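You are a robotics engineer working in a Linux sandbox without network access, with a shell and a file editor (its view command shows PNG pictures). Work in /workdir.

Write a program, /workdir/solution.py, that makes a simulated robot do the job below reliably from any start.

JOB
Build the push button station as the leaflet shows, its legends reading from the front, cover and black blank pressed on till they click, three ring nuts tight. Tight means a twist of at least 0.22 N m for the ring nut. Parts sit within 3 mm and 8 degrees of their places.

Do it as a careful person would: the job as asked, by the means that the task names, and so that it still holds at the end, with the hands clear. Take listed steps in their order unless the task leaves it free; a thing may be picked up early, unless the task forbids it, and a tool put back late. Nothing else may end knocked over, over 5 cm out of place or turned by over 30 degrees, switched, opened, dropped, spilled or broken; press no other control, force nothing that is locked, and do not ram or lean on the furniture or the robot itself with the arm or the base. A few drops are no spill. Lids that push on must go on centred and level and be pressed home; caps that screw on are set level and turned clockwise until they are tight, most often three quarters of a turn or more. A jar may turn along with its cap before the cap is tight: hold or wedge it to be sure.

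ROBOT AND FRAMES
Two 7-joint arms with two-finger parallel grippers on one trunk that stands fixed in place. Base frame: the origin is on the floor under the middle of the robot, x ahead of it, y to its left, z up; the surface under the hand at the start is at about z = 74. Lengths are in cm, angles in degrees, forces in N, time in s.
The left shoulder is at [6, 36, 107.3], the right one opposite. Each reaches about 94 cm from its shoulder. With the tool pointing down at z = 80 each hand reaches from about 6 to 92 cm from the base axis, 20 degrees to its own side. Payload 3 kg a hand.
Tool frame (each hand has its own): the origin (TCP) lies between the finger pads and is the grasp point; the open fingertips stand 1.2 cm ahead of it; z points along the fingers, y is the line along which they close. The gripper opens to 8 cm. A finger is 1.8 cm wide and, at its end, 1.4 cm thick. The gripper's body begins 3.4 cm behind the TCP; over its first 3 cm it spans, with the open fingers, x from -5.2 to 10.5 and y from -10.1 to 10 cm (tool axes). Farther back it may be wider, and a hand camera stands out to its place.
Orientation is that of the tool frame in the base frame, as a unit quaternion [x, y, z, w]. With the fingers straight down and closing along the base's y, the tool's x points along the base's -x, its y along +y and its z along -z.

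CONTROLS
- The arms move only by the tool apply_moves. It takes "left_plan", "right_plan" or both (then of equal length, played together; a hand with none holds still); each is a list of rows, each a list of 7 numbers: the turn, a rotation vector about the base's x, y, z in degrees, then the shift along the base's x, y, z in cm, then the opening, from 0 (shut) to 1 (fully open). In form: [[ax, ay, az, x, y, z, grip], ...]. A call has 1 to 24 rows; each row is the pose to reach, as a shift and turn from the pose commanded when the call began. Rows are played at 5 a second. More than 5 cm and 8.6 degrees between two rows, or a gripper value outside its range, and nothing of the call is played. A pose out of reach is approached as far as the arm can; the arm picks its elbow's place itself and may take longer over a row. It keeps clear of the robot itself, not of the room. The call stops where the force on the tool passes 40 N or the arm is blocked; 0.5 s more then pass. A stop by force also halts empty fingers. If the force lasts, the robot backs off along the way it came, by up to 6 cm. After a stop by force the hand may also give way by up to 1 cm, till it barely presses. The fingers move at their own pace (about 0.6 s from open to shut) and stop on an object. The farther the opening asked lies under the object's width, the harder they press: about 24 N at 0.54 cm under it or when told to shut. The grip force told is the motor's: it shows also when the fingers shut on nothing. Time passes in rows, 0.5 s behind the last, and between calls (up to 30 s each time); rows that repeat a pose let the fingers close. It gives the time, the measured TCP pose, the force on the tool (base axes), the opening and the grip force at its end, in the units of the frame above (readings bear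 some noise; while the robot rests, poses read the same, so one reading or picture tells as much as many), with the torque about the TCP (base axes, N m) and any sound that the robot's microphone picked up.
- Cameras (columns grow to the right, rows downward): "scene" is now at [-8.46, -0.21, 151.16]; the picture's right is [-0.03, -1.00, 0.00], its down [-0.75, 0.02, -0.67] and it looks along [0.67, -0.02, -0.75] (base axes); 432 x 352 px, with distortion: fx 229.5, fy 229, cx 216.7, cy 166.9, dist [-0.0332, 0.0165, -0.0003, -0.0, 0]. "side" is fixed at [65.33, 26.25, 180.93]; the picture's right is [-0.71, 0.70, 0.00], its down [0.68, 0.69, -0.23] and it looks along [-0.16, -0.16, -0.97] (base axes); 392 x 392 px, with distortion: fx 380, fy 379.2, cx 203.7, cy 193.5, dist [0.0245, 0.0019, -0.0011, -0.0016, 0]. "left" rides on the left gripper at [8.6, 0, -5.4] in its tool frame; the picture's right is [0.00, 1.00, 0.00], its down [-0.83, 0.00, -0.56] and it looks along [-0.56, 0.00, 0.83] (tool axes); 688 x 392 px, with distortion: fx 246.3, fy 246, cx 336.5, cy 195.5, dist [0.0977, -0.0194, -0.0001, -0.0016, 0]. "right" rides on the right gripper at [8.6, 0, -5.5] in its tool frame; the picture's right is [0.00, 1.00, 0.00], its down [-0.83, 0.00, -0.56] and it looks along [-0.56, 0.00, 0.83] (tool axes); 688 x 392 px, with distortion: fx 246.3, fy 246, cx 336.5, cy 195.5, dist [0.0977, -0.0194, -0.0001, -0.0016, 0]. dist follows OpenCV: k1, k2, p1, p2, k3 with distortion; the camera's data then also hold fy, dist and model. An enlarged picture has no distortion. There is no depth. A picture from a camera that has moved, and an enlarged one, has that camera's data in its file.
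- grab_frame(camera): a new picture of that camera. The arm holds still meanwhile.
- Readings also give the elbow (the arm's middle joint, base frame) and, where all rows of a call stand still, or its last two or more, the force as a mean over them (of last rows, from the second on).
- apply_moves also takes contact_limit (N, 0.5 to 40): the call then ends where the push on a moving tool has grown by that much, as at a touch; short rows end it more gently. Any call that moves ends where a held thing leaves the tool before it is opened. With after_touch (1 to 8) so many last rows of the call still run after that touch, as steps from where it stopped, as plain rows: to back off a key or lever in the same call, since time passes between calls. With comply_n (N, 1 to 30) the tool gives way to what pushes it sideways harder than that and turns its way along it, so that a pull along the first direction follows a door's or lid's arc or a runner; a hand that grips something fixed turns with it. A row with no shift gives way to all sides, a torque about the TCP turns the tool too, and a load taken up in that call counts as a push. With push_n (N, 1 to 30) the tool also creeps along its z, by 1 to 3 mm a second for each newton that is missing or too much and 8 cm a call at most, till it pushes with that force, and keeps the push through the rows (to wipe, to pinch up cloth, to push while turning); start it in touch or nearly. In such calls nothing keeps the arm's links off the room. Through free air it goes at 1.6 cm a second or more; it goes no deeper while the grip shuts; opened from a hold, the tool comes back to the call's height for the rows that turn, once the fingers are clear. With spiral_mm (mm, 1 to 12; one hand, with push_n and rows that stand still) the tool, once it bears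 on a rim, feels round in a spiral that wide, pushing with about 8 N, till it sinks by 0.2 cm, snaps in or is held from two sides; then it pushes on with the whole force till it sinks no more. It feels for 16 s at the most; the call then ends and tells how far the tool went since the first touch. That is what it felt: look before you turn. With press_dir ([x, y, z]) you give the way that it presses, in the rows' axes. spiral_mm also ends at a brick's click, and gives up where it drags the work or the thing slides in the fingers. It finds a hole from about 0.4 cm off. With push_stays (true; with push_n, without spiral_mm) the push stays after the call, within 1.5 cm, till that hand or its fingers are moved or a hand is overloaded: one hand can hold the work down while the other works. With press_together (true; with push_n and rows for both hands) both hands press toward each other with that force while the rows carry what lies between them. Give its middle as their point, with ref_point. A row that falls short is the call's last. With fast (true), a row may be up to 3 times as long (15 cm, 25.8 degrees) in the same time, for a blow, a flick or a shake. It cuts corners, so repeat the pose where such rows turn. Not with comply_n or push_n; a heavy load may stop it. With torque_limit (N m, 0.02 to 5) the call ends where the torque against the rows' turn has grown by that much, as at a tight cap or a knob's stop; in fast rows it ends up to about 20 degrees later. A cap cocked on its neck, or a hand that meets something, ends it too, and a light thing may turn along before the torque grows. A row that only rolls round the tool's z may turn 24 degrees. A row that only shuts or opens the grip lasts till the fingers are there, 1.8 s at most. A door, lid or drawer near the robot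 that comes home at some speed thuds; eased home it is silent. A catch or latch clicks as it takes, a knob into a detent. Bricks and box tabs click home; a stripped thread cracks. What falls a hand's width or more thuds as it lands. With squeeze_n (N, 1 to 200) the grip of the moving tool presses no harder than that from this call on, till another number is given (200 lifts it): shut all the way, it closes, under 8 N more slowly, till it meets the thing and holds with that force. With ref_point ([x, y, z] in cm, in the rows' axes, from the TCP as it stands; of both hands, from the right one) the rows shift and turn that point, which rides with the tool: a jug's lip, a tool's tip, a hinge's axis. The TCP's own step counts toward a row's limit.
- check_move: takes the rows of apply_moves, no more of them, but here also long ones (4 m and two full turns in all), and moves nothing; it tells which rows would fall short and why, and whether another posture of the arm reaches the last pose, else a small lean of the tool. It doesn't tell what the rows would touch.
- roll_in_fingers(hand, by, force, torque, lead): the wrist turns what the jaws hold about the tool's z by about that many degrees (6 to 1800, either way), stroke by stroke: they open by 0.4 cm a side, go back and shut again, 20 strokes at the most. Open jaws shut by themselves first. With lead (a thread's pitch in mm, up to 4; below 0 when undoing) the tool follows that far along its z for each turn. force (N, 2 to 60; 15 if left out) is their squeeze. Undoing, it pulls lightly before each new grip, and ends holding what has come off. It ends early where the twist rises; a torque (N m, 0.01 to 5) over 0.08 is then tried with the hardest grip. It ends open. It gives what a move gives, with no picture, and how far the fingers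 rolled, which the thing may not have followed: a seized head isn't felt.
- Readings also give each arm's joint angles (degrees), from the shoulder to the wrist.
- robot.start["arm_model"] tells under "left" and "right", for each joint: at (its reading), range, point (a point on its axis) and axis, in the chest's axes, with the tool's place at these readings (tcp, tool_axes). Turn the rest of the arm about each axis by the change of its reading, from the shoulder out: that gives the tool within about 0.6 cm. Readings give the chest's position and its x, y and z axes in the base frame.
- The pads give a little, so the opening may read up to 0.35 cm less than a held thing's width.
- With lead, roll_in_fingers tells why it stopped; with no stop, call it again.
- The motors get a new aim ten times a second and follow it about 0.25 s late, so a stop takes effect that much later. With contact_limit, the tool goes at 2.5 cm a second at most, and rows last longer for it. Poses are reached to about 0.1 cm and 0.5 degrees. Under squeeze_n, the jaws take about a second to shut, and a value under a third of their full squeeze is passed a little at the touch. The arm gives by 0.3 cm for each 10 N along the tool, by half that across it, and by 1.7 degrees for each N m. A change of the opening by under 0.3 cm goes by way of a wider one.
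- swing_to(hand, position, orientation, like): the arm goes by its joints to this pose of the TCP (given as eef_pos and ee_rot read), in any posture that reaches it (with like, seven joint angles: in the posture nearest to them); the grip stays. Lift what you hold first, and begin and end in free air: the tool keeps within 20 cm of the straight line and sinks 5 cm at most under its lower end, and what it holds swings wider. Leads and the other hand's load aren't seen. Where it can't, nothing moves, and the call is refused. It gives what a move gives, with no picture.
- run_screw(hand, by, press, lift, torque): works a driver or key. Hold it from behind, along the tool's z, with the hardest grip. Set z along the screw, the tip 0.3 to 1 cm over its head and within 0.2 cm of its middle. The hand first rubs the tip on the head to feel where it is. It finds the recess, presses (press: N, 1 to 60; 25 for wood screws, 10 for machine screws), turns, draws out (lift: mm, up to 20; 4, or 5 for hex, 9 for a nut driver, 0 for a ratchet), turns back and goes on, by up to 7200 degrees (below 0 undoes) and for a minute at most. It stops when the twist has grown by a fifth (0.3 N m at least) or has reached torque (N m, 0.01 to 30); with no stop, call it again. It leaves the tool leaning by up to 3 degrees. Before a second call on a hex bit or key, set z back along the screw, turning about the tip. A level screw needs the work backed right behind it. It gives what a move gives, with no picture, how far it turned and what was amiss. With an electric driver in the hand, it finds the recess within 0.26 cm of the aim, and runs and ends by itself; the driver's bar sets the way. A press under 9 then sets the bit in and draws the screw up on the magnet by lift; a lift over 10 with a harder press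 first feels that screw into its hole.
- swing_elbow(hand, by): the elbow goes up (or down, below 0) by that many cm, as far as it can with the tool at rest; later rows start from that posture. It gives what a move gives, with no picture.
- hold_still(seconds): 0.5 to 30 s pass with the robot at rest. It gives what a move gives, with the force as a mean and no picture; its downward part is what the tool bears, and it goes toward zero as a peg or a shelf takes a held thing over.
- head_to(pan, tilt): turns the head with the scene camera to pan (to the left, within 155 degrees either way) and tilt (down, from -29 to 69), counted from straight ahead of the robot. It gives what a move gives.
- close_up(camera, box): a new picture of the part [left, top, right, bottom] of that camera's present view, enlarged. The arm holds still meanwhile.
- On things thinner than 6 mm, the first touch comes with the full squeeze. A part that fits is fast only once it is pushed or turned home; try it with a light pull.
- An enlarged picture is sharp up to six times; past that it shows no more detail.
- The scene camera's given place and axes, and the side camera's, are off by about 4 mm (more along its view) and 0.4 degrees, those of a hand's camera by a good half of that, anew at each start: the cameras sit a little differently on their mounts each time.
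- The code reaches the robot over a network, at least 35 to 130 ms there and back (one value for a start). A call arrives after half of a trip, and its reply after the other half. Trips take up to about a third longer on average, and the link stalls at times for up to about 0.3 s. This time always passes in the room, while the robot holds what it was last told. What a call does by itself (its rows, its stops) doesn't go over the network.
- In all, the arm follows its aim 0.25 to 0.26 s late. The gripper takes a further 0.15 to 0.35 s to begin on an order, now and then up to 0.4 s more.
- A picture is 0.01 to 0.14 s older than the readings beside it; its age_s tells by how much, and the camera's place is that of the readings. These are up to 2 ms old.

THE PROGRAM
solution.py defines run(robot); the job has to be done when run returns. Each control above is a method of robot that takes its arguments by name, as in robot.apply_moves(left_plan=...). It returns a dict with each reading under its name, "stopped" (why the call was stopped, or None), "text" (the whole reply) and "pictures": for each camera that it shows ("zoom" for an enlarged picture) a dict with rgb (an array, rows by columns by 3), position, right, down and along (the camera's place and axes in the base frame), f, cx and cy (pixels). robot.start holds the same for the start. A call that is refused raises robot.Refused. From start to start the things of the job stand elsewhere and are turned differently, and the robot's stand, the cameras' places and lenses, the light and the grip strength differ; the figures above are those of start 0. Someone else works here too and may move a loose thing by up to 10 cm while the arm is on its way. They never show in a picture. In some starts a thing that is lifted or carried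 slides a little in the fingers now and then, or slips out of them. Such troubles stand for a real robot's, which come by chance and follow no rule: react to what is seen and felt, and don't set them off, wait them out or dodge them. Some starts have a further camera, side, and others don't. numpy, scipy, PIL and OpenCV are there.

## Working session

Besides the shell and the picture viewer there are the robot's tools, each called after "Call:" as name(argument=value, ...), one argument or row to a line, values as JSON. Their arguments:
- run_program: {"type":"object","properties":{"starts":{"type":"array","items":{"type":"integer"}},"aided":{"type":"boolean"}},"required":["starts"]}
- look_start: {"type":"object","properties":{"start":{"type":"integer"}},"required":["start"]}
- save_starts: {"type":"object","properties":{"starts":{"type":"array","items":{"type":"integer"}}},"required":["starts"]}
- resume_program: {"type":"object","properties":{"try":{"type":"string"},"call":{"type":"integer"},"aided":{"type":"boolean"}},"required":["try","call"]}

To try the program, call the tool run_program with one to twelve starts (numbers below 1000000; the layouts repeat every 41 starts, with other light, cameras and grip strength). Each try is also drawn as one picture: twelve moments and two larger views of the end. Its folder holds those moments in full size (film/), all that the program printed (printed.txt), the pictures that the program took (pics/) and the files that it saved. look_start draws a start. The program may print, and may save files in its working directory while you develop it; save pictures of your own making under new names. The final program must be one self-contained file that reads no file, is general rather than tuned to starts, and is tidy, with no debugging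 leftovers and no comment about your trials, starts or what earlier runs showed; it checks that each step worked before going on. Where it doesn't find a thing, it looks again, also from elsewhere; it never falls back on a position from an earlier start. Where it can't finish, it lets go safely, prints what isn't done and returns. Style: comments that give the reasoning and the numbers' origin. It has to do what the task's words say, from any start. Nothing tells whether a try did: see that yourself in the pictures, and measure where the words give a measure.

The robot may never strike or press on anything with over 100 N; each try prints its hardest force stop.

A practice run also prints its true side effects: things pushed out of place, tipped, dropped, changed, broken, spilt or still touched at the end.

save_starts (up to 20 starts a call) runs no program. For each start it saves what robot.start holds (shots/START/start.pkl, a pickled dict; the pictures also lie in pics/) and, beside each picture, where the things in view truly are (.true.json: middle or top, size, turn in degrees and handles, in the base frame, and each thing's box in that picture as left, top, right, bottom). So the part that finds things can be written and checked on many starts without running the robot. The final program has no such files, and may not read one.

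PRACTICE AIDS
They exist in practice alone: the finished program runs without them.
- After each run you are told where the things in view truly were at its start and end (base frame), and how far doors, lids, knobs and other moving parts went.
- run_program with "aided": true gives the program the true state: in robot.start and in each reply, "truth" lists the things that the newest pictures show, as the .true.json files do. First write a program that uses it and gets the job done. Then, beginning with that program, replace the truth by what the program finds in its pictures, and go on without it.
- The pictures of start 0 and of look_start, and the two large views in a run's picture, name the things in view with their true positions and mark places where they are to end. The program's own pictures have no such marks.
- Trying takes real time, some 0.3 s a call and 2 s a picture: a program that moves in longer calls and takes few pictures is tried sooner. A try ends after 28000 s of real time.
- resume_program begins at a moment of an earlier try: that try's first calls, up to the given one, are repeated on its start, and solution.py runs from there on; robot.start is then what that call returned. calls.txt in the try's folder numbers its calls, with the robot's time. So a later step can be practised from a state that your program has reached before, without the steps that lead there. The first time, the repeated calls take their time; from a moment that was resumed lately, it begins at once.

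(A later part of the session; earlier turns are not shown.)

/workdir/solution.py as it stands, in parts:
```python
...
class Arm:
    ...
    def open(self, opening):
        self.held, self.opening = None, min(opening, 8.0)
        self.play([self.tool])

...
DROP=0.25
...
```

```bash
cd /workdir && cat src/g_cell.py
```

```text
# ---------------------------------------------------------------- what stands where

SEEN = 0.22         # least score of a sighting, and least share of its edges that a part shows
BY_EASE = sorted(SHAPES, key=lambda name: (SHAPES[name] is NUT, -SHAPES[name].radius))
SURE = 0.36         # least score of a sighting that is acted on; true ones have 0.42 and more
OVER_ALL = 84.0     # 2 cm over a standing operator, wherever someone may have put it


def best_fit(shape, others, views, likely, spread, axes=np.eye(4)):
    """Measures from the likely pose and spread; the others have to fit clearly better to be believed."""
    narrow = measure(shape, likely[0], views, likely[1], axes)
    wide = max((measure(shape, T, views, spread, axes) for T in others), key=lambda fit: fit[1])
    return wide if wide[1] > 1.1 * narrow[1] else narrow


def attitudes(leans):
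    """The tool pointing down at many yaws and these leans: the angles and the poses."""
    yaws, leans = np.reshape(np.meshgrid(range(-180, 180, 15), leans), (2, -1))
    return yaws, leans, spin(yaws) @ pose(turn=np.outer(leans, (0, 1, 0))) @ DOWN


class Cell:
    """Keeps the places of all things up to date, and the hands clear of them."""

    def __init__(self, robot):
        self.robot = Link(robot)
        self.arms = [Arm(self.robot, side) for side in ('left', 'right')]
        self.places = {}                    # poses of the leaflet, the box and the loose parts
        self.built = ()                     # names of the parts in their seats
        self.clutter = np.zeros((0, 3))     # points on large things that are no part of the kit
        self.rails = np.zeros((0, 3))       # points on the rails near the part that was last looked at
        self.engaged = set()                # parts that a catch or thread holds: lifting one would wreck the rest
        self.strayed = set()                # parts that may lie anyhow, after a setback
        self.suspects = set()               # operators that may have been knocked out of their seats
        self.bench, self.board, self.vacant = None, None, None      # plans of table top, board and bare board
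        self.head_error = np.zeros(3)       # by how much the head camera misplaces things

    def seat(self, name):
        return self.places['box'] @ SEATS[name]

    def on_seat(self, name, within):
        """Whether a part that is not yet fastened lies in or just over its seat."""
        if name not in SEATS:
            return False
        off = (self.places[name] - self.seat(name))[:3, 3]
        return norm(off * (1, 1, 0.3)) < within and tilt(self.places[name]) < 25 * within

    def things(self, *but):
        """(shape, pose) of all that is known and in no hand."""
        poses = {**self.places, **{name: self.seat(name) for name in self.built}}
        return [(SHAPES[name], T) for name, T in poses.items() if name not in (*but, *(arm.held for arm in self.arms))]

    def obstacles(self, *but):
        return np.concatenate([self.rails] + [apply(T, shape.points) for shape, T in self.things(*but)])

    # ------------------------------------------------------------ keeping clear

    def clearance(self, arm, T, opening, points, floor=BOARD):
        """The least gap between the hand at T and the points or the bench."""
        local = apply(inv(T), points)
        near = np.r_[local[(abs(local - (0, 0, -12)) < (15, 15, 20)).all(1)], [(0, 0, 99)]]
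        wrist = arm.wrist(T)
        body = min(HAND.distance(near).min(), HAND.lowest(T) - BOARD,
                   min(norm(points - wrist, axis=1).min(initial=99), wrist[2] - BOARD) - 7)
        tips = fingers(round(opening, 1))
        return min(body - 0.3, tips.distance(near).min(), 5 * (tips.lowest(T) - floor) + 0.3)

    def crowding(self, arm, T, opening, points, floor=BOARD):
        """A price for working at T. The clutter's size is a guess, so it forbids nothing."""
        room = self.clearance(arm, T, opening, points, floor)
        if room < 0.05:
            return np.inf
        return 4 * max(1.2 - room, 0) + 3 * np.clip(1 - self.clearance(arm, T, opening, self.clutter, 0), 0, 4)

    def room(self, arm, T, points):
        """The least gap that the hand at T, with what it holds, leaves."""
        room = self.clearance(arm, T, max(arm.opening, arm.width), points, 0)
        if arm.held:
            room = min(room, SHAPES[arm.held].distance(apply(inv(T @ arm.in_hand), points)).min(initial=99))
        return room

    def travel(self, arm, goal):
        """Up, across over all that may stand on the bench, and down."""
        if tilt(arm.tool @ DOWN) > 40 > tilt(goal @ DOWN) and not arm.held and norm((goal - arm.tool)[:2, 3]) > 1:
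            # The wrist comes out of a steep lean best at the spot where it went into it.
            self.travel(arm, at(spin(yaw_and_lean(arm.tool)[0]) @ DOWN, (*arm.tool[:2, 3], OVER_ALL + 4)))
        start, points = arm.tool, np.r_[self.obstacles(), self.clutter]
        load = [(HAND, np.eye(4)), (fingers(8), np.eye(4))] + ([(SHAPES[arm.held], arm.in_hand)] if arm.held else [])

        def over(T, rise, back):
            low = min(shape.lowest(T @ grip) for shape, grip in load)
            inward = unit((arm.shoulder - T[:3, 3]) * (1, 1, 0))
            return pose(back * inward + (0, 0, max(OVER_ALL + rise - low, 0))) @ T

        enough, ways = min(2, self.room(arm, start, points), self.room(arm, goal, points)) - 0.1, []
        for rise, back in sorted(((r, b) for r in range(0, 22, 3) for b in (0, 7, 14)), key=sum):
            via = over(start, rise, back), over(goal, rise, back)
            ways.append((min(self.room(arm, T, points) for T in arm.route(start, *via, goal, step=2.5, turn=12)), via))
            if ways[-1][0] > enough:
                break
        arm.move(*max(ways, key=lambda way: way[0])[1], goal, rest=4)

    def carry(self, arm, goal):
        """Takes the held part round things rather than over them, and no higher than it must."""
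        shape, start, points = SHAPES[arm.held], arm.tool, np.r_[self.obstacles(), self.clutter]
        if np.less(gap(start, goal), (3, 5)).all() and self.room(arm, start, points) > 1:
            return arm.move(goal, rest=4)
        bends = np.random.default_rng(0).normal(size=(400, 2, 3)) * np.linspace(0, 20, 400)[:, None, None] * (1, 1, 0)

        def bent(bends, rows):
            line = np.array([start] + arm.route(start, goal, step=99, turn=999, least=rows))
            share = np.linspace(0, 1, len(line))[:, None]
            return pose(3 * share * (1 - share) * np.c_[1 - share, share] @ bends) @ line

        ways = bent(bends, 12)
        foot = apply(ways @ arm.in_hand, shape.points[::len(shape.points) // 12])[..., :2]
        risk = (8 * np.clip(1 - spatial.cKDTree(points[:, :2]).query(foot, distance_upper_bound=4)[0] / 4, 0, 1)
                + 1 * ~on_plan(self.vacant, foot) + 20 * ~on_plan(self.bench, foot)).max(-1)
        steps = norm(np.diff(ways[..., :2, 3], axis=1), axis=-1)
        cost = (steps * (2 + risk[:, 1:] + risk[:, :-1])).sum(1) / 2 + np.minimum(arm.effort(ways), 99).sum(1)
        best = cost.argmin()
        way = bent(bends[best], min(max(steps[best].max() * 3, len(arm.route(start, goal, turn=7)), 2), 21))
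        way[:, 2, 3] += BOARD + 2.5 - shape.lowest(way @ arm.in_hand)
        way[[0, -1]] = start, goal
        for T in way:
            while self.room(arm, T, points) < 1.7 + shape.radius / 8 and T[2, 3] < 110:
                T[2, 3] += 0.7
        way[:, 2, 3] = ndimage.maximum_filter1d(way[:, 2, 3], 3)
        if arm.can_follow(*way, goal):
            arm.move(*way, goal, rest=4)
        else:
            self.travel(arm, goal)

    def straighten(self, arm, goal):
        """Swings an arm that rows have wound up. A swing strays by up to 20 cm, so it begins that high."""
        rise = max(OVER_ALL + 20 - arm.tool[2, 3], 0)
        arm.follow(arm.route(arm.tool, raised(arm.tool, rise), step=2), contact_limit=15)
        arm.swing(goal)

    def park(self, arm):
        if gap(arm.tool, arm.rest)[0] > 5 and arm.contortion < 100:
            with suppress(Setback):
                self.travel(arm, arm.rest)
        if gap(arm.tool, arm.rest)[0] > 5 or arm.contortion > 45:
            self.straighten(arm, arm.rest)

    def reaches(self, arm, *poses):
        """Whether the arm can go through these poses. Only one arm is over the bench at a time."""
        self.park(self.arms[arm is self.arms[0]])
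        return arm.can_follow(*poses)

    # ------------------------------------------------------------ the head camera

    def head_view(self):
        """The bench, put together from three enlargements, with both arms out of the way."""
        for arm in self.arms:
            self.park(arm)
        self.robot.head_to(pan=-3, tilt=52)
        self.robot.hold_still(seconds=0.5)
        size = np.array(self.robot.start['pictures']['scene']['rgb'].shape[1::-1])

        def enlarged(low, high):
            return self.robot.close_up(camera='scene', box=[float(v) for v in (*low, *high)])['pictures']['zoom']

        wide, tiles = enlarged((0, 0), size), []
        for y in (30, -8, -46):
            uv = View(wide).project([(50, y, BOARD), (50, y - 30, BOARD)])
            half = size / size[0] * norm(uv[1] - uv[0])
            middle = np.clip(uv[0], half, size - half)
            tiles.append(enlarged(middle - half, middle + half))
        view = View(stitched(wide, tiles))
        view.camera = pose(-self.head_error) @ view.camera
        return view

    def survey(self):
        """Looks for all things, the plainest first: what is found masks the rest. Then maps the bench."""
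        view = self.head_view()
        for name in BY_EASE:
            found = sight(SHAPES[name], view, self.things(), tries=7)
            if found and found[0][0] > 0.6 * SEEN:
                self.places[name] = found[0][1]
        self.bench = ndimage.binary_erosion(view.plan(view.bench, TABLE) > 0.5, iterations=10)
        self.vacant = ndimage.binary_erosion(ndimage.gaussian_filter(view.plan(view.paints['board'], BOARD), 1) > 0.5,
                                             iterations=3)
        outline = cv2.convexHull(np.argwhere(ndimage.binary_opening(self.vacant, iterations=3))[:, ::-1].astype(np.int32))
        self.board = cv2.fillConvexPoly(np.zeros(self.vacant.shape, np.uint8), outline, 1) > 0
        # A column over the bench may be filled as far up as the picture shows no bench behind it.
        filled = (1 - view.paints['ground']) * (1 - view.paints['metal']) * (1 - view.paints['white']) > 0.5
        filled &= ~ndimage.binary_dilation(view.covered(self.things()), iterations=6)
        filled = cv2.morphologyEx(filled.astype(np.uint8), cv2.MORPH_CLOSE, np.ones((5, 5)))
        filled = cv2.morphologyEx(filled, cv2.MORPH_OPEN, np.ones((21, 21))) * view.bench
        levels = np.arange(TABLE + 1, TABLE + 16, 2)
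        columns = np.cumprod([view.plan(filled, z) > 0.5 for z in levels], axis=0)[:, ::4, ::4]
        level, i, j = np.nonzero(columns)
        self.clutter = np.c_[PLAN[::4, ::4][i, j], levels[level]]

    # ------------------------------------------------------------ the hand cameras

    def go_over(self, options, opening, rise, but=None):
        """Of (price, arm, pose), goes `rise` over the best that has room and is in reach; gives arm and pose."""
        points = self.obstacles(but)
        options = [(cost + self.crowding(arm, T, opening, points), arm, T) for cost, arm, T in cheapest(options, 200)]
        for _, arm, T in cheapest(options, 12):
            if self.reaches(arm, raised(T, rise)):
                self.travel(arm, raised(T, rise))
                return arm, T
        raise Setback('no hand gets there')

    def go_and_face(self, arms, point, distance, yaw=0, lean=0):
        """Aims a hand camera at the point, from as near to this yaw and lean as can be; gives the arm."""
        yaws, leans, turned = attitudes((-30, -15, 0, 15, 30))
        wish, options = abs(wrapped(yaws - yaw)) / 20 + abs(leans - lean) / 6, []
        for rank, arm in enumerate(arms):
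            poses = at(turned, point - turned[:, :3, :3] @ apply(arm.mount, (0, 0, distance)) - (0, 0, 1))
            options += [(cost + 4 * rank, arm, T) for cost, T in zip(wish + arm.effort(poses), poses)]
        return self.go_over(options, 8, 1)[0]

    def handiest(self, *points):
        """The arms, that one first which best reaches all these points."""
        poses = pose(np.array(points) + (0, 0, 4))
        return sorted(self.arms, key=lambda arm: abs(norm(arm.wrist(poses @ DOWN) - arm.shoulder, axis=1) - 44).max()
                      + 3 * (gap(arm.tool, arm.rest)[0] < 5))

    def spot(self, name, view):
        """Looks on the bench for a thing, around its last place; gives the score, 0 if it isn't there."""
        shape = station_shape(self.built) if name == 'box' else SHAPES[name]
        point = apply(self.places[name], shape.middle)
        view.blockers = view.hand + self.things(name, *self.built * (name == 'box'))
        found = sight(shape, view, view.blockers, self.places[name])
        found.sort(key=lambda f: norm(apply(f[1], shape.middle) - point) / 50 - f[0])
        if not found or found[0][0] < SEEN:
            return 0
        score, self.places[name] = found[0]
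        return score

    def hunt(self, name, arm, views):
        """Looks from two more sides for a part that may lie anyhow; true if it is there."""
        shape, last = SHAPES[name], self.places[name]
        starts = [last] + ([self.places[name]] if self.spot(name, views[0]) else [])
        point = np.r_[apply(last, shape.middle)[:2], BOARD + 3]
        for turn in (105, -105):
            with suppress(Setback):
                self.go_and_face([arm], point, 23 + shape.radius / 2, yaw_and_lean(views[0].tool)[0] + turn)
                views.append(arm.picture(point + (10 + shape.radius) * np.r_[np.eye(3), -np.eye(3)] * (1, 1, 0.3)))
        for view in views:
            self.see_station(view)
            view.blockers = view.hand + self.things(name)
        levels = np.where(ndimage.binary_dilation(self.board, iterations=3), BOARD, TABLE)
        twins = [apply(T, shape.middle) for other, T in self.things(name) if other is shape]
        if name in self.engaged:
            self.places[name], quality = measure(shape, last, views, (0.2, 0.2, 0.4, 4, 4, 20 if shape is NUT else 2))
            if quality > 1.5 * SEEN:
                return True
        for score, T in hunter(shape).hunt(views, self.things(name), point, levels, starts):
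            if score > SURE and all(norm(apply(T, shape.middle) - twin) > 1 for twin in twins):
                self.places[name] = T @ shape.over if shape is NUT and tilt(T) > 90 else T      # a nut has no wrong side
                return True
        return False

    def leads(self, name):
        """Where a thing may be: its last place, what the head sees, its seat, what the hands see from high up."""
        shape = station_shape(self.built) if name == 'box' else SHAPES[name]

        def sightings(view):
            view.blockers = view.hand + self.things(name, *self.built * (name == 'box'))
            return [T for score, T in sight(shape, view, view.blockers, tries=7)[:2] if score > 0.6 * SEEN]

        if name in self.places:
            yield self.places[name]
        yield from sightings(self.head_view())
        if name in SEATS:
            yield self.seat(name)
        middle = np.r_[PLAN[self.board].mean(0), BOARD]
        for arm, yaw in product(self.arms, (0, 120)):
            with suppress(Setback):
                self.go_and_face([arm], middle + (0, 22 * arm.sign, 0), 36, -yaw * arm.sign)
                yield from sightings(arm.picture())

    def locate(self, name, arms=None):
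        """Finds a thing with a hand camera; gives the arm and its views."""
        shape, last, searched = SHAPES[name], self.places.get(name), []
        for T in self.leads(name):
            point = apply(T, shape.middle)
            if any(norm(point - other) < 5 for other in searched) and name in SEATS:
                continue
            self.places[name] = T
            goal = self.places['box'] @ SEATS.get(name, np.eye(4))
            with suppress(Setback):
                arm = self.go_and_face(arms or self.handiest(point, goal[:3, 3]), point, 19 + shape.radius / 2,
                                       60 * (len(searched) % 2))
                views = [arm.picture()]
                plain = name not in self.strayed and self.spot(name, views[0]) > (SURE if name in SEATS else 0)
                if plain or name in SEATS and self.hunt(name, arm, views):
                    self.see_rails(name, views)
                    if shape.kind == 'plate':
                        self.places[name] = by_legend(shape, self.places[name], views)
                    return arm, views
            del self.places[name]
            if name == 'box' and last is not None:
                self.places[name] = last            # the seats need a frame
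            searched.append(point)
        raise Setback(f'the {name} is not to be seen')

    def see_rails(self, name, views):
        """The rails near a part: wood on the board, where both their foot and their top would show it."""
        spots = np.mgrid[-8:8:0.2, -8:8:0.2, 0:1].reshape(3, -1).T + (*self.places[name][:2, 3], BOARD)
        found = np.zeros(len(spots), bool)
        for view in views:
            wood = view.paints['wood'] * ~view.covered(view.hand + self.things())
            found |= (sample(wood, view.project(spots + [[(0, 0, 0.15)], [(0, 0, 0.75)]])) > 0.5).all(0)
        spots = spots[found & on_plan(self.board, spots)]
        self.rails = np.r_[spots + (0, 0, 0.4), spots + (0, 0, 0.85)]

    def see_neighbours(self, name, view):
        """The head camera's places are too rough for the gaps between the parts, and may be out of date."""
        for other in self.places.keys() & SEATS.keys() - {name}:
            shape, T = SHAPES[other], self.places[other]
            point = apply(T, shape.middle)
            if norm(point - self.places[name][:3, 3]) < 14 and view.inside(view.project([point]), 30).all():
                view.blockers = view.hand + self.things(other)
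                T, quality = measure(shape, T, [view], (0.5, 0.5, 0.3, 1, 1, 10))
                if quality > 2 * SEEN:
                    self.places[other] = T
                elif not view.hidden(point[None]).any():
                    self.spot(other, view)

    def calibrate(self, arm):
        """Finds how the camera sits on its mount: the box has to be at one place in all views."""
        views = self.locate('box', [arm])[1]
        box = self.places['box']
        for yaw, lean in ((-75, 0), (0, 30), (75, 0)):
            self.go_and_face([arm], apply(box, BOX.middle), 20, yaw, lean)
            views.append(arm.picture(apply(box, BOX.corners)))
            views[-1].blockers = views[-1].hand + self.things('box')

        def places(x, view):
            return nudged(box, (x[0], x[1], 0, 0, 0, x[2])), view.given @ pose(x[3:6], x[6:])

        # The mount's spread is the one that the robot's description gives.
        x, quality = align(BOX, views, places, (0.3, 0.3, 0.5, 0.25, 0.25, 0.45, 0.3, 0.3, 0.3))
        if quality < 2 * SEEN:
            raise Setback(f'the views of the {arm.side} camera disagree')
        self.places['box'], arm.correction = places(x, views[0])[0], pose(x[3:6], x[6:])

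    def see_station(self, view):
        """Measures the station anew, as it slides at a touch; false if it is not about where it was."""
        shape = station_shape(self.built)
        view.blockers = view.hand + self.things('box', *self.built)
        T, quality = measure(shape, self.places['box'], [view], (0.25, 0.25, 0.03, 0.01, 0.01, 1.5))
        if quality > 1.5 * SEEN:
            self.places['box'] = at(T, (*T[:2, 3], BOARD))
        return quality > 1.5 * SEEN

    def recheck(self):
        """A mishap may have shoved the station or, till the cover is on, knocked an operator out of its socket."""
        before = self.places['box']
        view, = self.locate('box')[1]
        for name in self.engaged & self.places.keys():
            self.places[name] = self.places['box'] @ inv(before) @ self.places[name]
        for name in self.built if 'cover' not in (*self.built, *self.engaged) else ():
            view.blockers = view.hand + self.things(name)
            T, quality = measure(SHAPES[name], self.seat(name), [view], (0.1, 0.1, 0.05, 1, 1, 2))
            if quality < 2 * SEEN or not np.less(gap(T, self.seat(name)), (0.3, 4)).all():
                self.suspects.add(name)


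def cheapest(options, count):
    return sorted((option for option in options if option[0] < np.inf), key=lambda option: option[0])[:count]
```

```bash
cd /workdir && cat src/z_dev.py; cat lg.sh tq2.py
```

```text
# ================================================================ development harness (not in the final file)
import pickle as _pk, time as _tm, sys as _sys, traceback as _tb, os as _os
np.set_printoptions(precision=2, suppress=True, linewidth=200)
_LOG = None; _S = dict(calls=0, t=0, views=0, truth=[], t0=0, fits=0)
def _log(*a): print(f"[{_S['calls']} {_S['t']:.0f}s]", *a, file=_LOG, flush=True)
def _p(T): return f"{T[:3,3]} h{heading(T):.1f} t{tilt(T):.1f}"
def _tp(T): y, l = yaw_and_lean(T); return f"{T[:3,3]} y{y:.1f} l{norm(l):.1f}"
class _Robot:
    def __init__(s, r): s._r = r; s.start = r.start; s.Refused = r.Refused
    def __getattr__(s, n):
        f = getattr(s._r, n)
        def g(**k):
            _S['calls'] += 1
            try: r = f(**k)
            except s.Refused as e:
                _log('REFUSED', n, str(e)[:300]); raise
            _S['t'] = r.get('t', _S['t'])
            if r.get('truth'): _S['truth'] = r['truth']
            if n == 'check_move' and 'every row' not in r['text']: _log('  check', r['text'][:200])
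            if n == 'roll_in_fingers': _log('  roll', k['by'], r[k['hand'] + '_eef_pos'], {a: b for a, b in r.items() if not a.startswith(('left', 'right', 'chest', 'head', 'text', 'pictures', 'truth'))}, 'w', r[k['hand'] + '_gripper_width'])
            if n == 'roll_in_fingers' and 'come off' in r['text']: _log('  text', r['text'][:400].replace('\n', ' | '))
            if n not in ('apply_moves', 'roll_in_fingers') and r.get('heard'): _log('  heard in', n, r['heard'])
            if n == 'swing_to': _log('  swing', k['hand'], r[k['hand'] + '_joint angles'], r['stopped'])
            if n == 'apply_moves':
                h = 'left' if 'left_plan' in k else 'right'
                o = {a: b for a, b in k.items() if not a.endswith('_plan')}
                T = pose(r[h + '_eef_pos'], Rotation.from_quat(r[h + '_ee_rot']).as_rotvec(degrees=True))
                ex = {a: b for a, b in r.items() if not a.startswith(('left', 'right', 'chest', 'head', 'stopped')) and a not in ('t', 'text', 'pictures', 'truth')}
                who = [f.name for f in _tb.extract_stack()[-9:-1] if f.name not in ('play', '_pl', 'call', 'follow', '<genexpr>', 'w', 'g')][-2:]
                _log(' ', '.'.join(who), h[0], len(k[h + '_plan']), o or '', _tp(T), 'F', r[h + '_wrist_force'], 'Tz', r[h + '_ft_torque'][2], 'w', r[h + '_gripper_width'], f"g{r[h + '_finger_force']}" if 'shut' in who or 'turn' in who else '', ('J ' + str([round(j) for j in r[h + '_joint angles']])) if 'travel' in who else '',
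                     ('STOP ' + r['stopped'][11:].replace('the force on the tool changed by as much as was asked','contact').split('; the commanded')[0][:130]) if r['stopped'] else '', str(ex)[:200] if ex else '')
            return r
        return g
_view_init = View.__init__
def _vi(self, picture, correction=np.eye(4)):
    _view_init(self, picture, correction); _S['views'] += 1; self.n = _S['views']; self.picture = picture; self.truth = _S['truth']
View.__init__ = _vi
def _name(shape):
    return next((n for n, s in SHAPES.items() if s is shape), 'station')
def _true(shape, T):
    c = apply(T, shape.middle); key = {'nut': 'ring nut', 'blank': 'blank', 'box': 'station box', 'cover': 'station cover'}.get(shape.kind, _name(shape).split()[0] + (' b' if shape.kind == 'operator' else ' l'))
    ts = [t for t in _S['truth'] if key in t['name'] and 'centre' in t]
    if not ts: return ''
    t = min(ts, key=lambda t: norm(np.array(t['centre']) - c))
    if shape.kind == 'box': c = apply(T, (0, 1, 1.9))
    return f"err {c - t['centre']} true y{t.get('yaw')} t{t.get('tilt')}"
def _save(view):
    if not getattr(view, 'saved', 0):
        view.saved = 1; cv2.imwrite(f'v{view.n:03d}.png', view.rgb[..., ::-1])
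def _dump(what, shape, views, **k):
    _S['fits'] += 1
    for v in views: _save(v)
    def ref(s): return ('fingers', round(-2 * s.prisms[1].outline[:, 1].max(), 1)) if s.kind == 'hand' else _name(s)
    rec = dict(k, what=what, i=_S['fits'], shape=_name(shape), built=_JOB.built, views=[dict(n=v.n, pic={a: b for a, b in v.picture.items() if a != 'rgb'}, camera=v.camera, tool=getattr(v, 'tool', None), blockers=[(ref(s), T) for s, T in v.blockers]) for v in views])
    if 'known' in rec: rec['known'] = [(ref(s), T) for s, T in rec['known']]
    _pk.dump(rec, _REC); _REC.flush()
    return _S['fits']
_measure, _sight, _align = measure, sight, align
def measure(shape, T, views, spread, axes=np.eye(4)):
    R, q = _measure(shape, T, views, spread, axes)
    if not _S.get('quiet'):
        i = _dump('measure', shape, views, T=T, spread=spread, axes=axes, R=R, q=q)
        d = inv(axes)[:3, :3]
        _log(f"  fit#{i} {_tb.extract_stack()[-2].name.replace('<genexpr>', 'wide')} {_name(shape)} v{[v.n for v in views]} q{q:.2f} d{d @ (apply(R, shape.middle) - apply(T, shape.middle))} r{d @ turn_between(T, R)} -> {_p(R)}", _true(shape, R))
    return R, q
def sight(shape, view, known=(), last=None, tries=5):
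    _S['quiet'] = 1; f = _sight(shape, view, known, last, tries); _S['quiet'] = 0
    i = _dump('sight', shape, [view], known=list(known), last=last, found=f, R=f[0][1] if f else None)
    _log(f"  sight#{i} {_name(shape)} v{view.n}", [round(float(s), 2) for s, _ in f], (_p(f[0][1]) + ' ' + _true(shape, f[0][1])) if f else '')
    return f
def align(shape, views, places, spread, **k):
    x, q = _align(shape, views, places, spread, **k)
    if len(spread) > 6:
        for v in views: _save(v)
        _log('  calib', [v.n for v in views], x, f'q{q:.2f}')
    return x, q
_hunt = Hunter.hunt
def _h(self, views, known, point, levels, starts):
    _S['quiet'] = 1; f = _hunt(self, views, known, point, levels, starts); _S['quiet'] = 0
    truth = {(t['name'], tuple(t['centre'])): t for v in views for t in v.truth if 'centre' in t}
    i = _dump('hunt', self.shape, views, known=list(known), point=point, levels=levels.astype(np.float16), starts=starts, found=f, R=f[0][1], truth=list(truth.values()))
    _log(f"  hunt#{i} {_name(self.shape)} v{[v.n for v in views]}", [round(float(s), 2) for s, _ in f], _p(f[0][1]), _true(self.shape, f[0][1]))
    return f
Hunter.hunt = _h
_leg = by_legend
def by_legend(shape, T, views):
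    R = _leg(shape, T, views)
    if R is not T or tilt(T) > 90: _log('  legend: tilt', round(tilt(T)), '->', round(tilt(R)))
    return R
_play = Arm.play; _RNG = np.random.default_rng(); _DROPPED = set()
def _pl(self, path, **options):
    who = [f.name for f in _tb.extract_stack()]
    if DROP and self.held and 'carry' in who and 'aim' in who and self.held not in _DROPPED and len(path) > 8:
        _DROPPED.add(self.held)
        if _RNG.random() < DROP:
            k = len(path) - int(_RNG.integers(4, 10)) if _RNG.random() < .85 else int(_RNG.integers(len(path) - 3))
            plan = self.plan(path[:k + 4])
            for row in plan[self.side + '_plan'][k:]: row[6] = min((self.width + 1) / 8, 1)
            _log('TEST DROP', self.held, k, len(path)); self.reading = self.robot.apply_moves(**plan); path = [self.tool] * 6
    return _play(self, path, **options)
Arm.play = _pl
def _wrap(cls, n):
    f = getattr(cls, n)
    def w(self, *a, **k):
        _log(n.upper(), *[x if isinstance(x, str) else x.side if isinstance(x, Arm) else '' for x in a], f"(wall {_tm.time() - _S['t0']:.0f})")
        if n == 'fit':
            _pk.dump(dict(places=self.places, built=self.built, clutter=self.clutter, vacant=self.vacant, bench=self.bench, board=self.board, rails=self.rails, strayed={s for s in self.strayed if isinstance(s, str)}, catches=self.robot.catches, engaged=self.engaged, head_error=self.head_error, arms=[(a_.correction, a_.opening, a_.mount, {**a_.lens, 'rgb': a_.lens['rgb'][..., :0]}) for a_ in self.arms]), open(f"state{_S['calls']}.pkl", 'wb'))
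        try: r = f(self, *a, **k)
        except Setback as e:
            if not getattr(e, 'logged', 0): e.logged = 1; _log('SETBACK', type(e).__name__, e)
            raise
        if n == 'choose' and r: _log('  plan', r.arm.side, 'pick', _tp(self.places[a[0]] @ r.grasp), 'w', r.width, 'place', r.goal is not None and (_tp(r.goal @ r.grasp), round(tilt(r.goal))), 'FINAL' if r.turn is not None else 'STOPOVER')
        return r
    setattr(cls, n, w)
for _n in ('survey', 'calibrate', 'fit', 'locate', 'choose', 'make_room', 'grip', 'insert', 'put_down', 'fasten', 'sits', 'free_hands', 'hunt', 'drag', 'hand_over', 'touch', 'straighten', 'recheck', 'take_back'): _wrap(Job, _n)
_pic = Arm.picture
def _picture(self, points=None):
    v = _pic(self, points); d = gap(v.tool, self.tool)
    if d[0] > 0.025: _log(f'  picture v{v.n} tool differs', (v.tool - self.tool)[:3, 3], f'{d[1]:.2f}')
    return v
Arm.picture = _picture
_job_init = Job.__init__
def _ji(self, robot):
    global _JOB
    _job_init(self, robot); _JOB = self
    if RESUME:
        st = _pk.loads(RESUME)
        for a_, (a_.correction, a_.opening, a_.mount, a_.lens) in zip(self.arms, st.pop('arms')): pass
        self.robot.catches = st.pop('catches'); self.__dict__.update(st); self.prepare = lambda: None
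    fit = self.fit
    def fit2(name):
        if name in self.built: return
        if UNTIL and list(SEATS).index(name) >= UNTIL: raise KeyboardInterrupt
        return fit(name)
    self.fit = fit2
Job.__init__ = _ji
_run = run
def run(robot):
    global _LOG, _REC
    _LOG = open('log.txt', 'w'); _REC = open('fits.pkl', 'wb'); _S['t0'] = _tm.time()
    if RESUME:
        robot.start.setdefault('pictures', {}); robot.start.update({k: v for k, v in _pk.loads(START).items() if k not in robot.start})
        robot.start['pictures'] = _pk.loads(START)['pictures']
    try: _run(_Robot(robot))
    except KeyboardInterrupt: print('stopped as asked')
    except Exception: _log(_tb.format_exc()); print(_tb.format_exc()[-600:])
    _log('END', f"wall {_tm.time() - _S['t0']:.0f}"); print('t', _S['t'], 'wall', round(_tm.time() - _S['t0']))
#!/bin/bash
# lg.sh run 'from pattern' [n] : part of a log
f=$(ls -d /workdir/runs/$1*| head -1)/log.txt; [ -d /workdir/runs/$1 ] && f=/workdir/runs/$1/log.txt
awk -v p="$2" '$0~p{s=1} s' $f | sed 's/  */ /g; s/, /,/g; s/{.contact_limit.: /{c/' | cut -c1-${W:-200} | head -${3:-50}
import re,sys,glob
for f in sorted(glob.glob(f'/workdir/runs/{sys.argv[1]}*/log.txt')):
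    print(f.split('/')[-2]); line=''
    for l in open(f):
        m=re.search(r'(\w+\.\w+) [lr] (\d+) .* y(\S+) l\S+ F \[(.*?)\] Tz (\S+) w (\S+) *(g\S+)?',l)
        if 'FASTEN' in l and 'nut' in l: line=l.split()[3]+':'; n=0; last=None
        if not m or not line: 
            if 'SETBACK' in l and line: print('  ',line,l.strip()); line=''
            continue
        if m[1]=='screw.turn': n+=(int(re.search(r'row (\d+)',l)[1]) if 'STOP' in l else int(m[2]))*7.4; last=m[5]+('S' if 'STOP' in l else '')
        if m[1]=='tighten.shut': line+=f' ~{n:.0f} {last} {m[7]} w{m[6]} {m[5]}|'
        if m[1]=='tighten.turn': line+=f' {round(float(m[5])*100)}'; w=m[6]
        if m[1]=='let_go.open': print('  ',line,'w',w); line=''
```

Call:
run_program(
  starts=[8,11,14,47],
  aided=true,
)

```text
start 8: the simulator could not run this start; take another

start 11: the simulator could not run this start; take another

start 14: the simulator could not run this start; take another

start 47: the simulator could not run this start; take another
```

```bash
cd /workdir; ls -dt runs/* | head -8; df -h /workdir /tmp | cat; free -m; du -sh runs; ps aux --sort=-rss | head -6 | cut -c1-160; python3 -c "compile(open('solution.py').read(),'s','exec'); print('ok')"; wc solution.py
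```

```text
runs/031_start14
runs/031_start47
runs/031_start8
runs/031_start18
runs/031_start50
runs/031_start53
runs/031_start11
runs/031_start58
Filesystem      Size  Used Avail Use% Mounted on
/dev/vda        252G  4.5G   77G   6% /
/dev/vda        252G  4.5G   77G   6% /
               total        used        free      shared  buff/cache   available
Mem:            3987         280        3793          13          74        3706
Swap:              0           0           0
3.0G	runs
USER       PID %CPU %MEM    VSZ   RSS TTY      STAT START   TIME COMMAND
root         1  0.3  0.3  69516 14636 ?        S<Ll Dec21   1:36 /process_api --firecracker-init --addr 0.0.0.0:2024 --max-ws-buffer-size 32768 --block-local-co
agent     7905  0.0  0.1   7112  4204 ?        R    01:03   0:00 ps aux --sort=-rss
agent      517  0.0  0.0   6212  3700 ?        Ss   Dec21   0:00 bash /dev/fd/3
agent     7895  0.0  0.0   6212  3436 ?        S    01:03   0:00 bash /dev/fd/3
ok
  2133  14242 116334 solution.py
```

Call:
run_program(
  starts=[49,52,55,6],
  aided=true,
)

```text
start 49: the program ran to its end; ended at 1255 s after 648 calls; force stops 0; side effects: none; picture: runs/033_start49/film.png
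truly, at the start (base frame, cm): white button operator middle [35.8, -9.9, 77.4], turned 12.0 degrees; white legend plate middle [44.0, -33.0, 75.9], turned -90.0 degrees; green button operator middle [69.4, 31.9, 77.4], turned 66.0 degrees; green legend plate middle [44.0, -40.0, 75.9], turned -90.0 degrees; red button operator middle [43.5, 7.9, 78.3], turned -96.0 degrees; red legend plate middle [44.0, -26.0, 75.9], turned -90.0 degrees; station cover middle [65.7, -7.7, 76.5], turned -78.0 degrees; ring nut middle [55.0, -27.5, 75.4], turned -90.0 degrees; ring nut middle [59.2, -33.0, 75.4], turned 77.0 degrees; ring nut middle [55.0, -39.9, 75.4], turned -90.0 degrees; black hole blank middle [65.0, 12.0, 75.7], turned -90.0 degrees; station box middle [53.0, -7.0, 76.8], turned -90.0 degrees; green kit board middle [54.0, -8.0, 75.0], turned -90.0 degrees; leaflet middle [91.3, -1.3, 87.3], turned -79.0 degrees
truly, at the end (base frame, cm): white button operator middle [52.6, 1.8, 79.0], turned 88.0 degrees; white legend plate middle [53.2, 1.7, 79.9], turned -90.0 degrees; green button operator middle [52.6, -4.7, 79.0], turned -92.0 degrees; green legend plate middle [53.2, -4.8, 79.9], turned -90.0 degrees; red button operator middle [52.6, -11.3, 79.0], turned 178.0 degrees; red legend plate middle [53.2, -11.3, 79.9], turned -90.0 degrees; station cover middle [53.0, -8.0, 79.1], turned -90.0 degrees; ring nut middle [52.6, 1.8, 80.6], turned -148.0 degrees; ring nut middle [52.6, -11.3, 80.6], turned -13.0 degrees; ring nut middle [52.6, -4.7, 80.6], turned -56.0 degrees; black hole blank middle [52.6, -17.8, 79.9], turned -15.0 degrees
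Setback: the green operator slipped out of the fingers
Setback: the green operator slipped out of the fingers
Setback: the red operator slipped out of the fingers
Setback: the white plate slipped out of the fingers
Setback: the green nut slipped out of the fingers
Setback: the blank slipped out of the fingers
The station is built.
t 1254.7 wall 1142

start 52: the program ran to its end; ended at 1813 s after 905 calls; force stops 0; side effects: none; picture: runs/033_start52/film.png
truly, at the start (base frame, cm): white button operator middle [36.8, 16.2, 78.3], turned -47.0 degrees; white legend plate middle [39.0, -33.0, 75.9], turned -90.0 degrees; green button operator middle [37.7, 9.4, 78.3], turned 125.0 degrees; green legend plate middle [39.0, -40.0, 75.9], turned -90.0 degrees; red button operator middle [62.5, 22.7, 78.3], turned 36.0 degrees; red legend plate middle [39.0, -26.0, 75.9], turned -90.0 degrees; station cover middle [59.8, -8.0, 76.5], turned -90.0 degrees; ring nut middle [50.0, -27.5, 75.4], turned -90.0 degrees; ring nut middle [55.0, -33.7, 75.4], turned -90.0 degrees; ring nut middle [50.0, -39.9, 75.4], turned -90.0 degrees; black hole blank middle [58.9, 13.5, 75.7], turned 140.0 degrees; station box middle [48.0, -7.0, 76.8], turned -90.0 degrees; green kit board middle [49.0, -8.0, 75.0], turned -90.0 degrees; leaflet middle [77.4, 2.7, 87.3], turned -87.0 degrees; blue work shirt middle [61.7, -57.7, 78.4]
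truly, at the end (base frame, cm): white button operator middle [47.6, 1.9, 79.0], turned -1.0 degrees; white legend plate middle [48.2, 1.8, 79.9], turned -90.0 degrees; green button operator middle [47.6, -4.7, 79.0], turned 179.0 degrees; green legend plate middle [48.2, -4.7, 79.9], turned -91.0 degrees; red button operator middle [47.6, -11.2, 79.0], turned -2.0 degrees; red legend plate middle [48.2, -11.2, 79.9], turned -90.0 degrees; station cover middle [48.0, -7.9, 79.1], turned -90.0 degrees; ring nut middle [47.6, -11.2, 80.6], turned 169.0 degrees; ring nut middle [47.6, 1.9, 80.6], turned -101.0 degrees; ring nut middle [47.6, -4.7, 80.6], turned -11.0 degrees; black hole blank middle [47.6, -17.7, 79.9], turned -156.0 degrees; blue work shirt middle [61.7, -57.7, 78.4]
Setback: the white operator is no longer where it was
Setback: the green operator slipped out of the fingers
Setback: the green plate slipped out of the fingers
Setback: the fingers shut to 0.0 cm on the green plate
Setback: the red plate slipped out of the fingers
Setback: the green nut slipped out of the fingers
Setback: a finger met something on the way to the green nut
Setback: a finger met something on the way to the green nut
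Setback: a finger met something on the way to the green nut
The station is built.
t 1812.9 wall 1678

start 55: the program ran to its end; ended at 931 s after 500 calls; force stops 0; side effects: none; picture: runs/033_start55/film.png
truly, at the start (base frame, cm): white button operator middle [64.3, 23.2, 78.3], turned 53.0 degrees; white legend plate middle [39.0, -33.0, 75.9], turned -90.0 degrees; green button operator middle [52.5, 17.6, 78.3], turned 78.0 degrees; green legend plate middle [39.0, -40.0, 75.9], turned -90.0 degrees; red button operator middle [40.0, -10.5, 78.3], turned 77.0 degrees; red legend plate middle [39.0, -26.0, 75.9], turned -90.0 degrees; station cover middle [60.8, -11.8, 76.5], turned -109.0 degrees; ring nut middle [50.0, -27.5, 75.4], turned -90.0 degrees; ring nut middle [55.0, -33.7, 75.4], turned -90.0 degrees; ring nut middle [50.0, -39.9, 75.4], turned -90.0 degrees; black hole blank middle [60.0, 12.0, 75.7], turned -90.0 degrees; station box middle [48.0, -7.0, 76.8], turned -90.0 degrees; green kit board middle [49.0, -8.0, 75.0], turned -90.0 degrees; leaflet middle [87.1, -19.9, 87.3], turned -73.0 degrees; blue work shirt middle [61.7, -57.7, 78.4]
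truly, at the end (base frame, cm): white button operator middle [47.5, 1.7, 79.0], turned 90.0 degrees; white legend plate middle [48.1, 1.7, 79.9], turned -90.0 degrees; green button operator middle [47.5, -4.8, 79.0], turned 89.0 degrees; green legend plate middle [48.1, -4.7, 79.9], turned -88.0 degrees; red button operator middle [47.6, -11.2, 79.0], turned 89.0 degrees; red legend plate middle [48.1, -11.2, 79.9], turned -90.0 degrees; station cover middle [47.9, -8.0, 79.1], turned -90.0 degrees; ring nut middle [47.5, -4.8, 80.6], turned -146.0 degrees; ring nut middle [47.5, 1.7, 80.6], turned -100.0 degrees; ring nut middle [47.6, -11.2, 80.6], turned -61.0 degrees; black hole blank middle [47.6, -17.7, 79.9], turned -178.0 degrees; blue work shirt middle [61.7, -57.7, 78.4]
Setback: the white nut is no longer where it was
The station is built.
t 930.5 wall 883

start 6: the program ran to its end; ended at 1046 s after 571 calls; force stops 0; side effects: none; picture: runs/033_start6/film.png
truly, at the start (base frame, cm): white button operator middle [30.1, 12.1, 78.3], turned -76.0 degrees; white legend plate middle [34.0, -38.0, 75.9], turned -90.0 degrees; green button operator middle [29.5, 18.3, 78.3], turned 120.0 degrees; green legend plate middle [34.0, -45.0, 75.9], turned -90.0 degrees; red button operator middle [64.8, -12.5, 77.4], turned -97.0 degrees; red legend plate middle [34.0, -31.0, 75.9], turned -90.0 degrees; station cover middle [54.8, -13.0, 76.5], turned -90.0 degrees; ring nut middle [45.0, -32.5, 75.4], turned -90.0 degrees; ring nut middle [50.0, -38.7, 75.4], turned -90.0 degrees; ring nut middle [43.9, -40.8, 75.4], turned -85.0 degrees; black hole blank middle [55.0, 7.0, 75.7], turned -90.0 degrees; station box middle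 [43.0, -12.0, 76.8], turned -90.0 degrees; green kit board middle [44.0, -13.0, 75.0], turned -90.0 degrees; leaflet middle [82.4, -14.1, 87.3], turned -102.0 degrees
truly, at the end (base frame, cm): white button operator middle [42.6, -3.1, 79.0], turned 0.0 degrees; white legend plate middle [43.1, -3.2, 79.9], turned -91.0 degrees; green button operator middle [42.5, -9.6, 79.0], turned 88.0 degrees; green legend plate middle [43.1, -9.6, 79.9], turned -90.0 degrees; red button operator middle [42.6, -16.1, 79.0], turned -90.0 degrees; red legend plate middle [43.2, -16.1, 79.9], turned -90.0 degrees; station cover middle [42.9, -12.9, 79.1], turned -90.0 degrees; ring nut middle [42.6, -16.1, 80.6], turned 33.0 degrees; ring nut middle [42.6, -3.1, 80.6], turned -101.0 degrees; ring nut middle [42.5, -9.6, 80.6], turned -56.0 degrees; black hole blank middle [42.6, -22.7, 79.9], turned -175.0 degrees; blue work shirt middle [56.7, -62.7, 78.4]
Setback: the white operator slipped out of the fingers
Setback: the red nut slipped out of the fingers
The station is built.
t 1046.1 wall 1021
```

```bash
cd /workdir; ./py tq2.py 033; grep -c "TEST DROP" runs/033*/log.txt; grep -h -E "SETBACK|TEST DROP|REFUSED|TAKE_BACK|STRAIGHTEN|HAND_OVER|DRAG|MAKE_ROOM" runs/033_start52/log.txt | cut -c1-150
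```

```text
033_start49
   white: ~1103 -0.05S g19.4 w3.7 0.03| 9 11 12 17 19 21 21 23 31 32 34 46 w 3.71
   green: ~1088 -0.09S g19.6 w3.74 -0.06| 11 12 14 20 22 21 23 28 32 32 35 w 3.74
   red: ~1095 -0.1S g19.1 w3.71 -0.1| 10 13 18 19 21 28 26 28 30 29 44 w 3.71
033_start52
   white: ~1088 -0.07S g37.7 w3.71 0.01| 6 16 16 16 18 20 23 22 28 29 32 38 w 3.71
   green: ~1088 -0.01S g37.7 w3.71 0.02| 7 10 13 19 16 16 21 27 22 27 29 36 39 w 3.71
   red: ~1073 0.04S g37.2 w3.68 0.02| 1 2 4 6 2 0 8 7 9 6 14 10 17 18 21 14 25 26 33 40 w 3.68
033_start55
   white: ~1088 -0.04S g41.1 w3.71 0.0| 9 9 12 16 23 20 23 25 32 29 36 36 w 3.71
   green: ~1088 -0.1S g41.0 w3.7 -0.02| 9 15 13 15 16 20 20 23 28 29 33 35 w 3.7
   red: ~1095 -0.09S g41.3 w3.73 0.0| 15 11 17 19 20 18 23 28 24 30 19 32 33 32 53 w 3.73
033_start6
   white: ~1095 0.1S g40.7 w3.7 0.01| 11 11 13 20 20 19 18 25 23 29 38 43 w 3.7
   green: ~1088 -0.01S g40.8 w3.69 -0.03| 12 12 17 13 22 16 24 26 26 32 38 40 w 3.69
   red: ~1088 -0.01S g40.8 w3.69 0.0| 3 1 7 1 8 11 10 15 13 20 19 25 21 25 29 27 35 35 w 3.69
runs/033_start49/log.txt:3
runs/033_start52/log.txt:4
runs/033_start55/log.txt:0
runs/033_start6/log.txt:2
[41 74s] SETBACK Setback the white operator is no longer where it was
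[94 166s] TEST DROP green operator 9 16
[96 172s] SETBACK Setback the green operator slipped out of the fingers
[116 212s] STRAIGHTEN right  (wall 184)
[241 404s] TEST DROP green plate 16 23
[243 412s] SETBACK Setback the green plate slipped out of the fingers
[268 471s] HAND_OVER left (wall 386)
[290 494s] SETBACK Setback the fingers shut to 0.0 cm on the green plate
[290 494s] STRAIGHTEN left  (wall 403)
[295 508s] SETBACK Setback the left arm stopped 1.5 cm and 0 degrees short
[306 533s] STRAIGHTEN left  (wall 432)
[321 557s] MAKE_ROOM green plate (wall 461)
[321 557s] DRAG green plate (wall 461)
[344 642s] MAKE_ROOM green plate (wall 517)
[344 642s] DRAG green plate (wall 517)
[378 722s] HAND_OVER right (wall 578)
[452 851s] STRAIGHTEN left  (wall 685)
[484 926s] TEST DROP red plate 13 20
[486 934s] SETBACK Setback the red plate slipped out of the fingers
[501 984s] STRAIGHTEN right  (wall 807)
[606 1172s] TEST DROP green nut 15 23
[608 1180s] SETBACK Setback the green nut slipped out of the fingers
[628 1231s] SETBACK Setback a finger met something on the way to the green nut
[647 1283s] SETBACK Setback a finger met something on the way to the green nut
[665 1333s] SETBACK Setback a finger met something on the way to the green nut
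[860 1740s] STRAIGHTEN right  (wall 1618)
```

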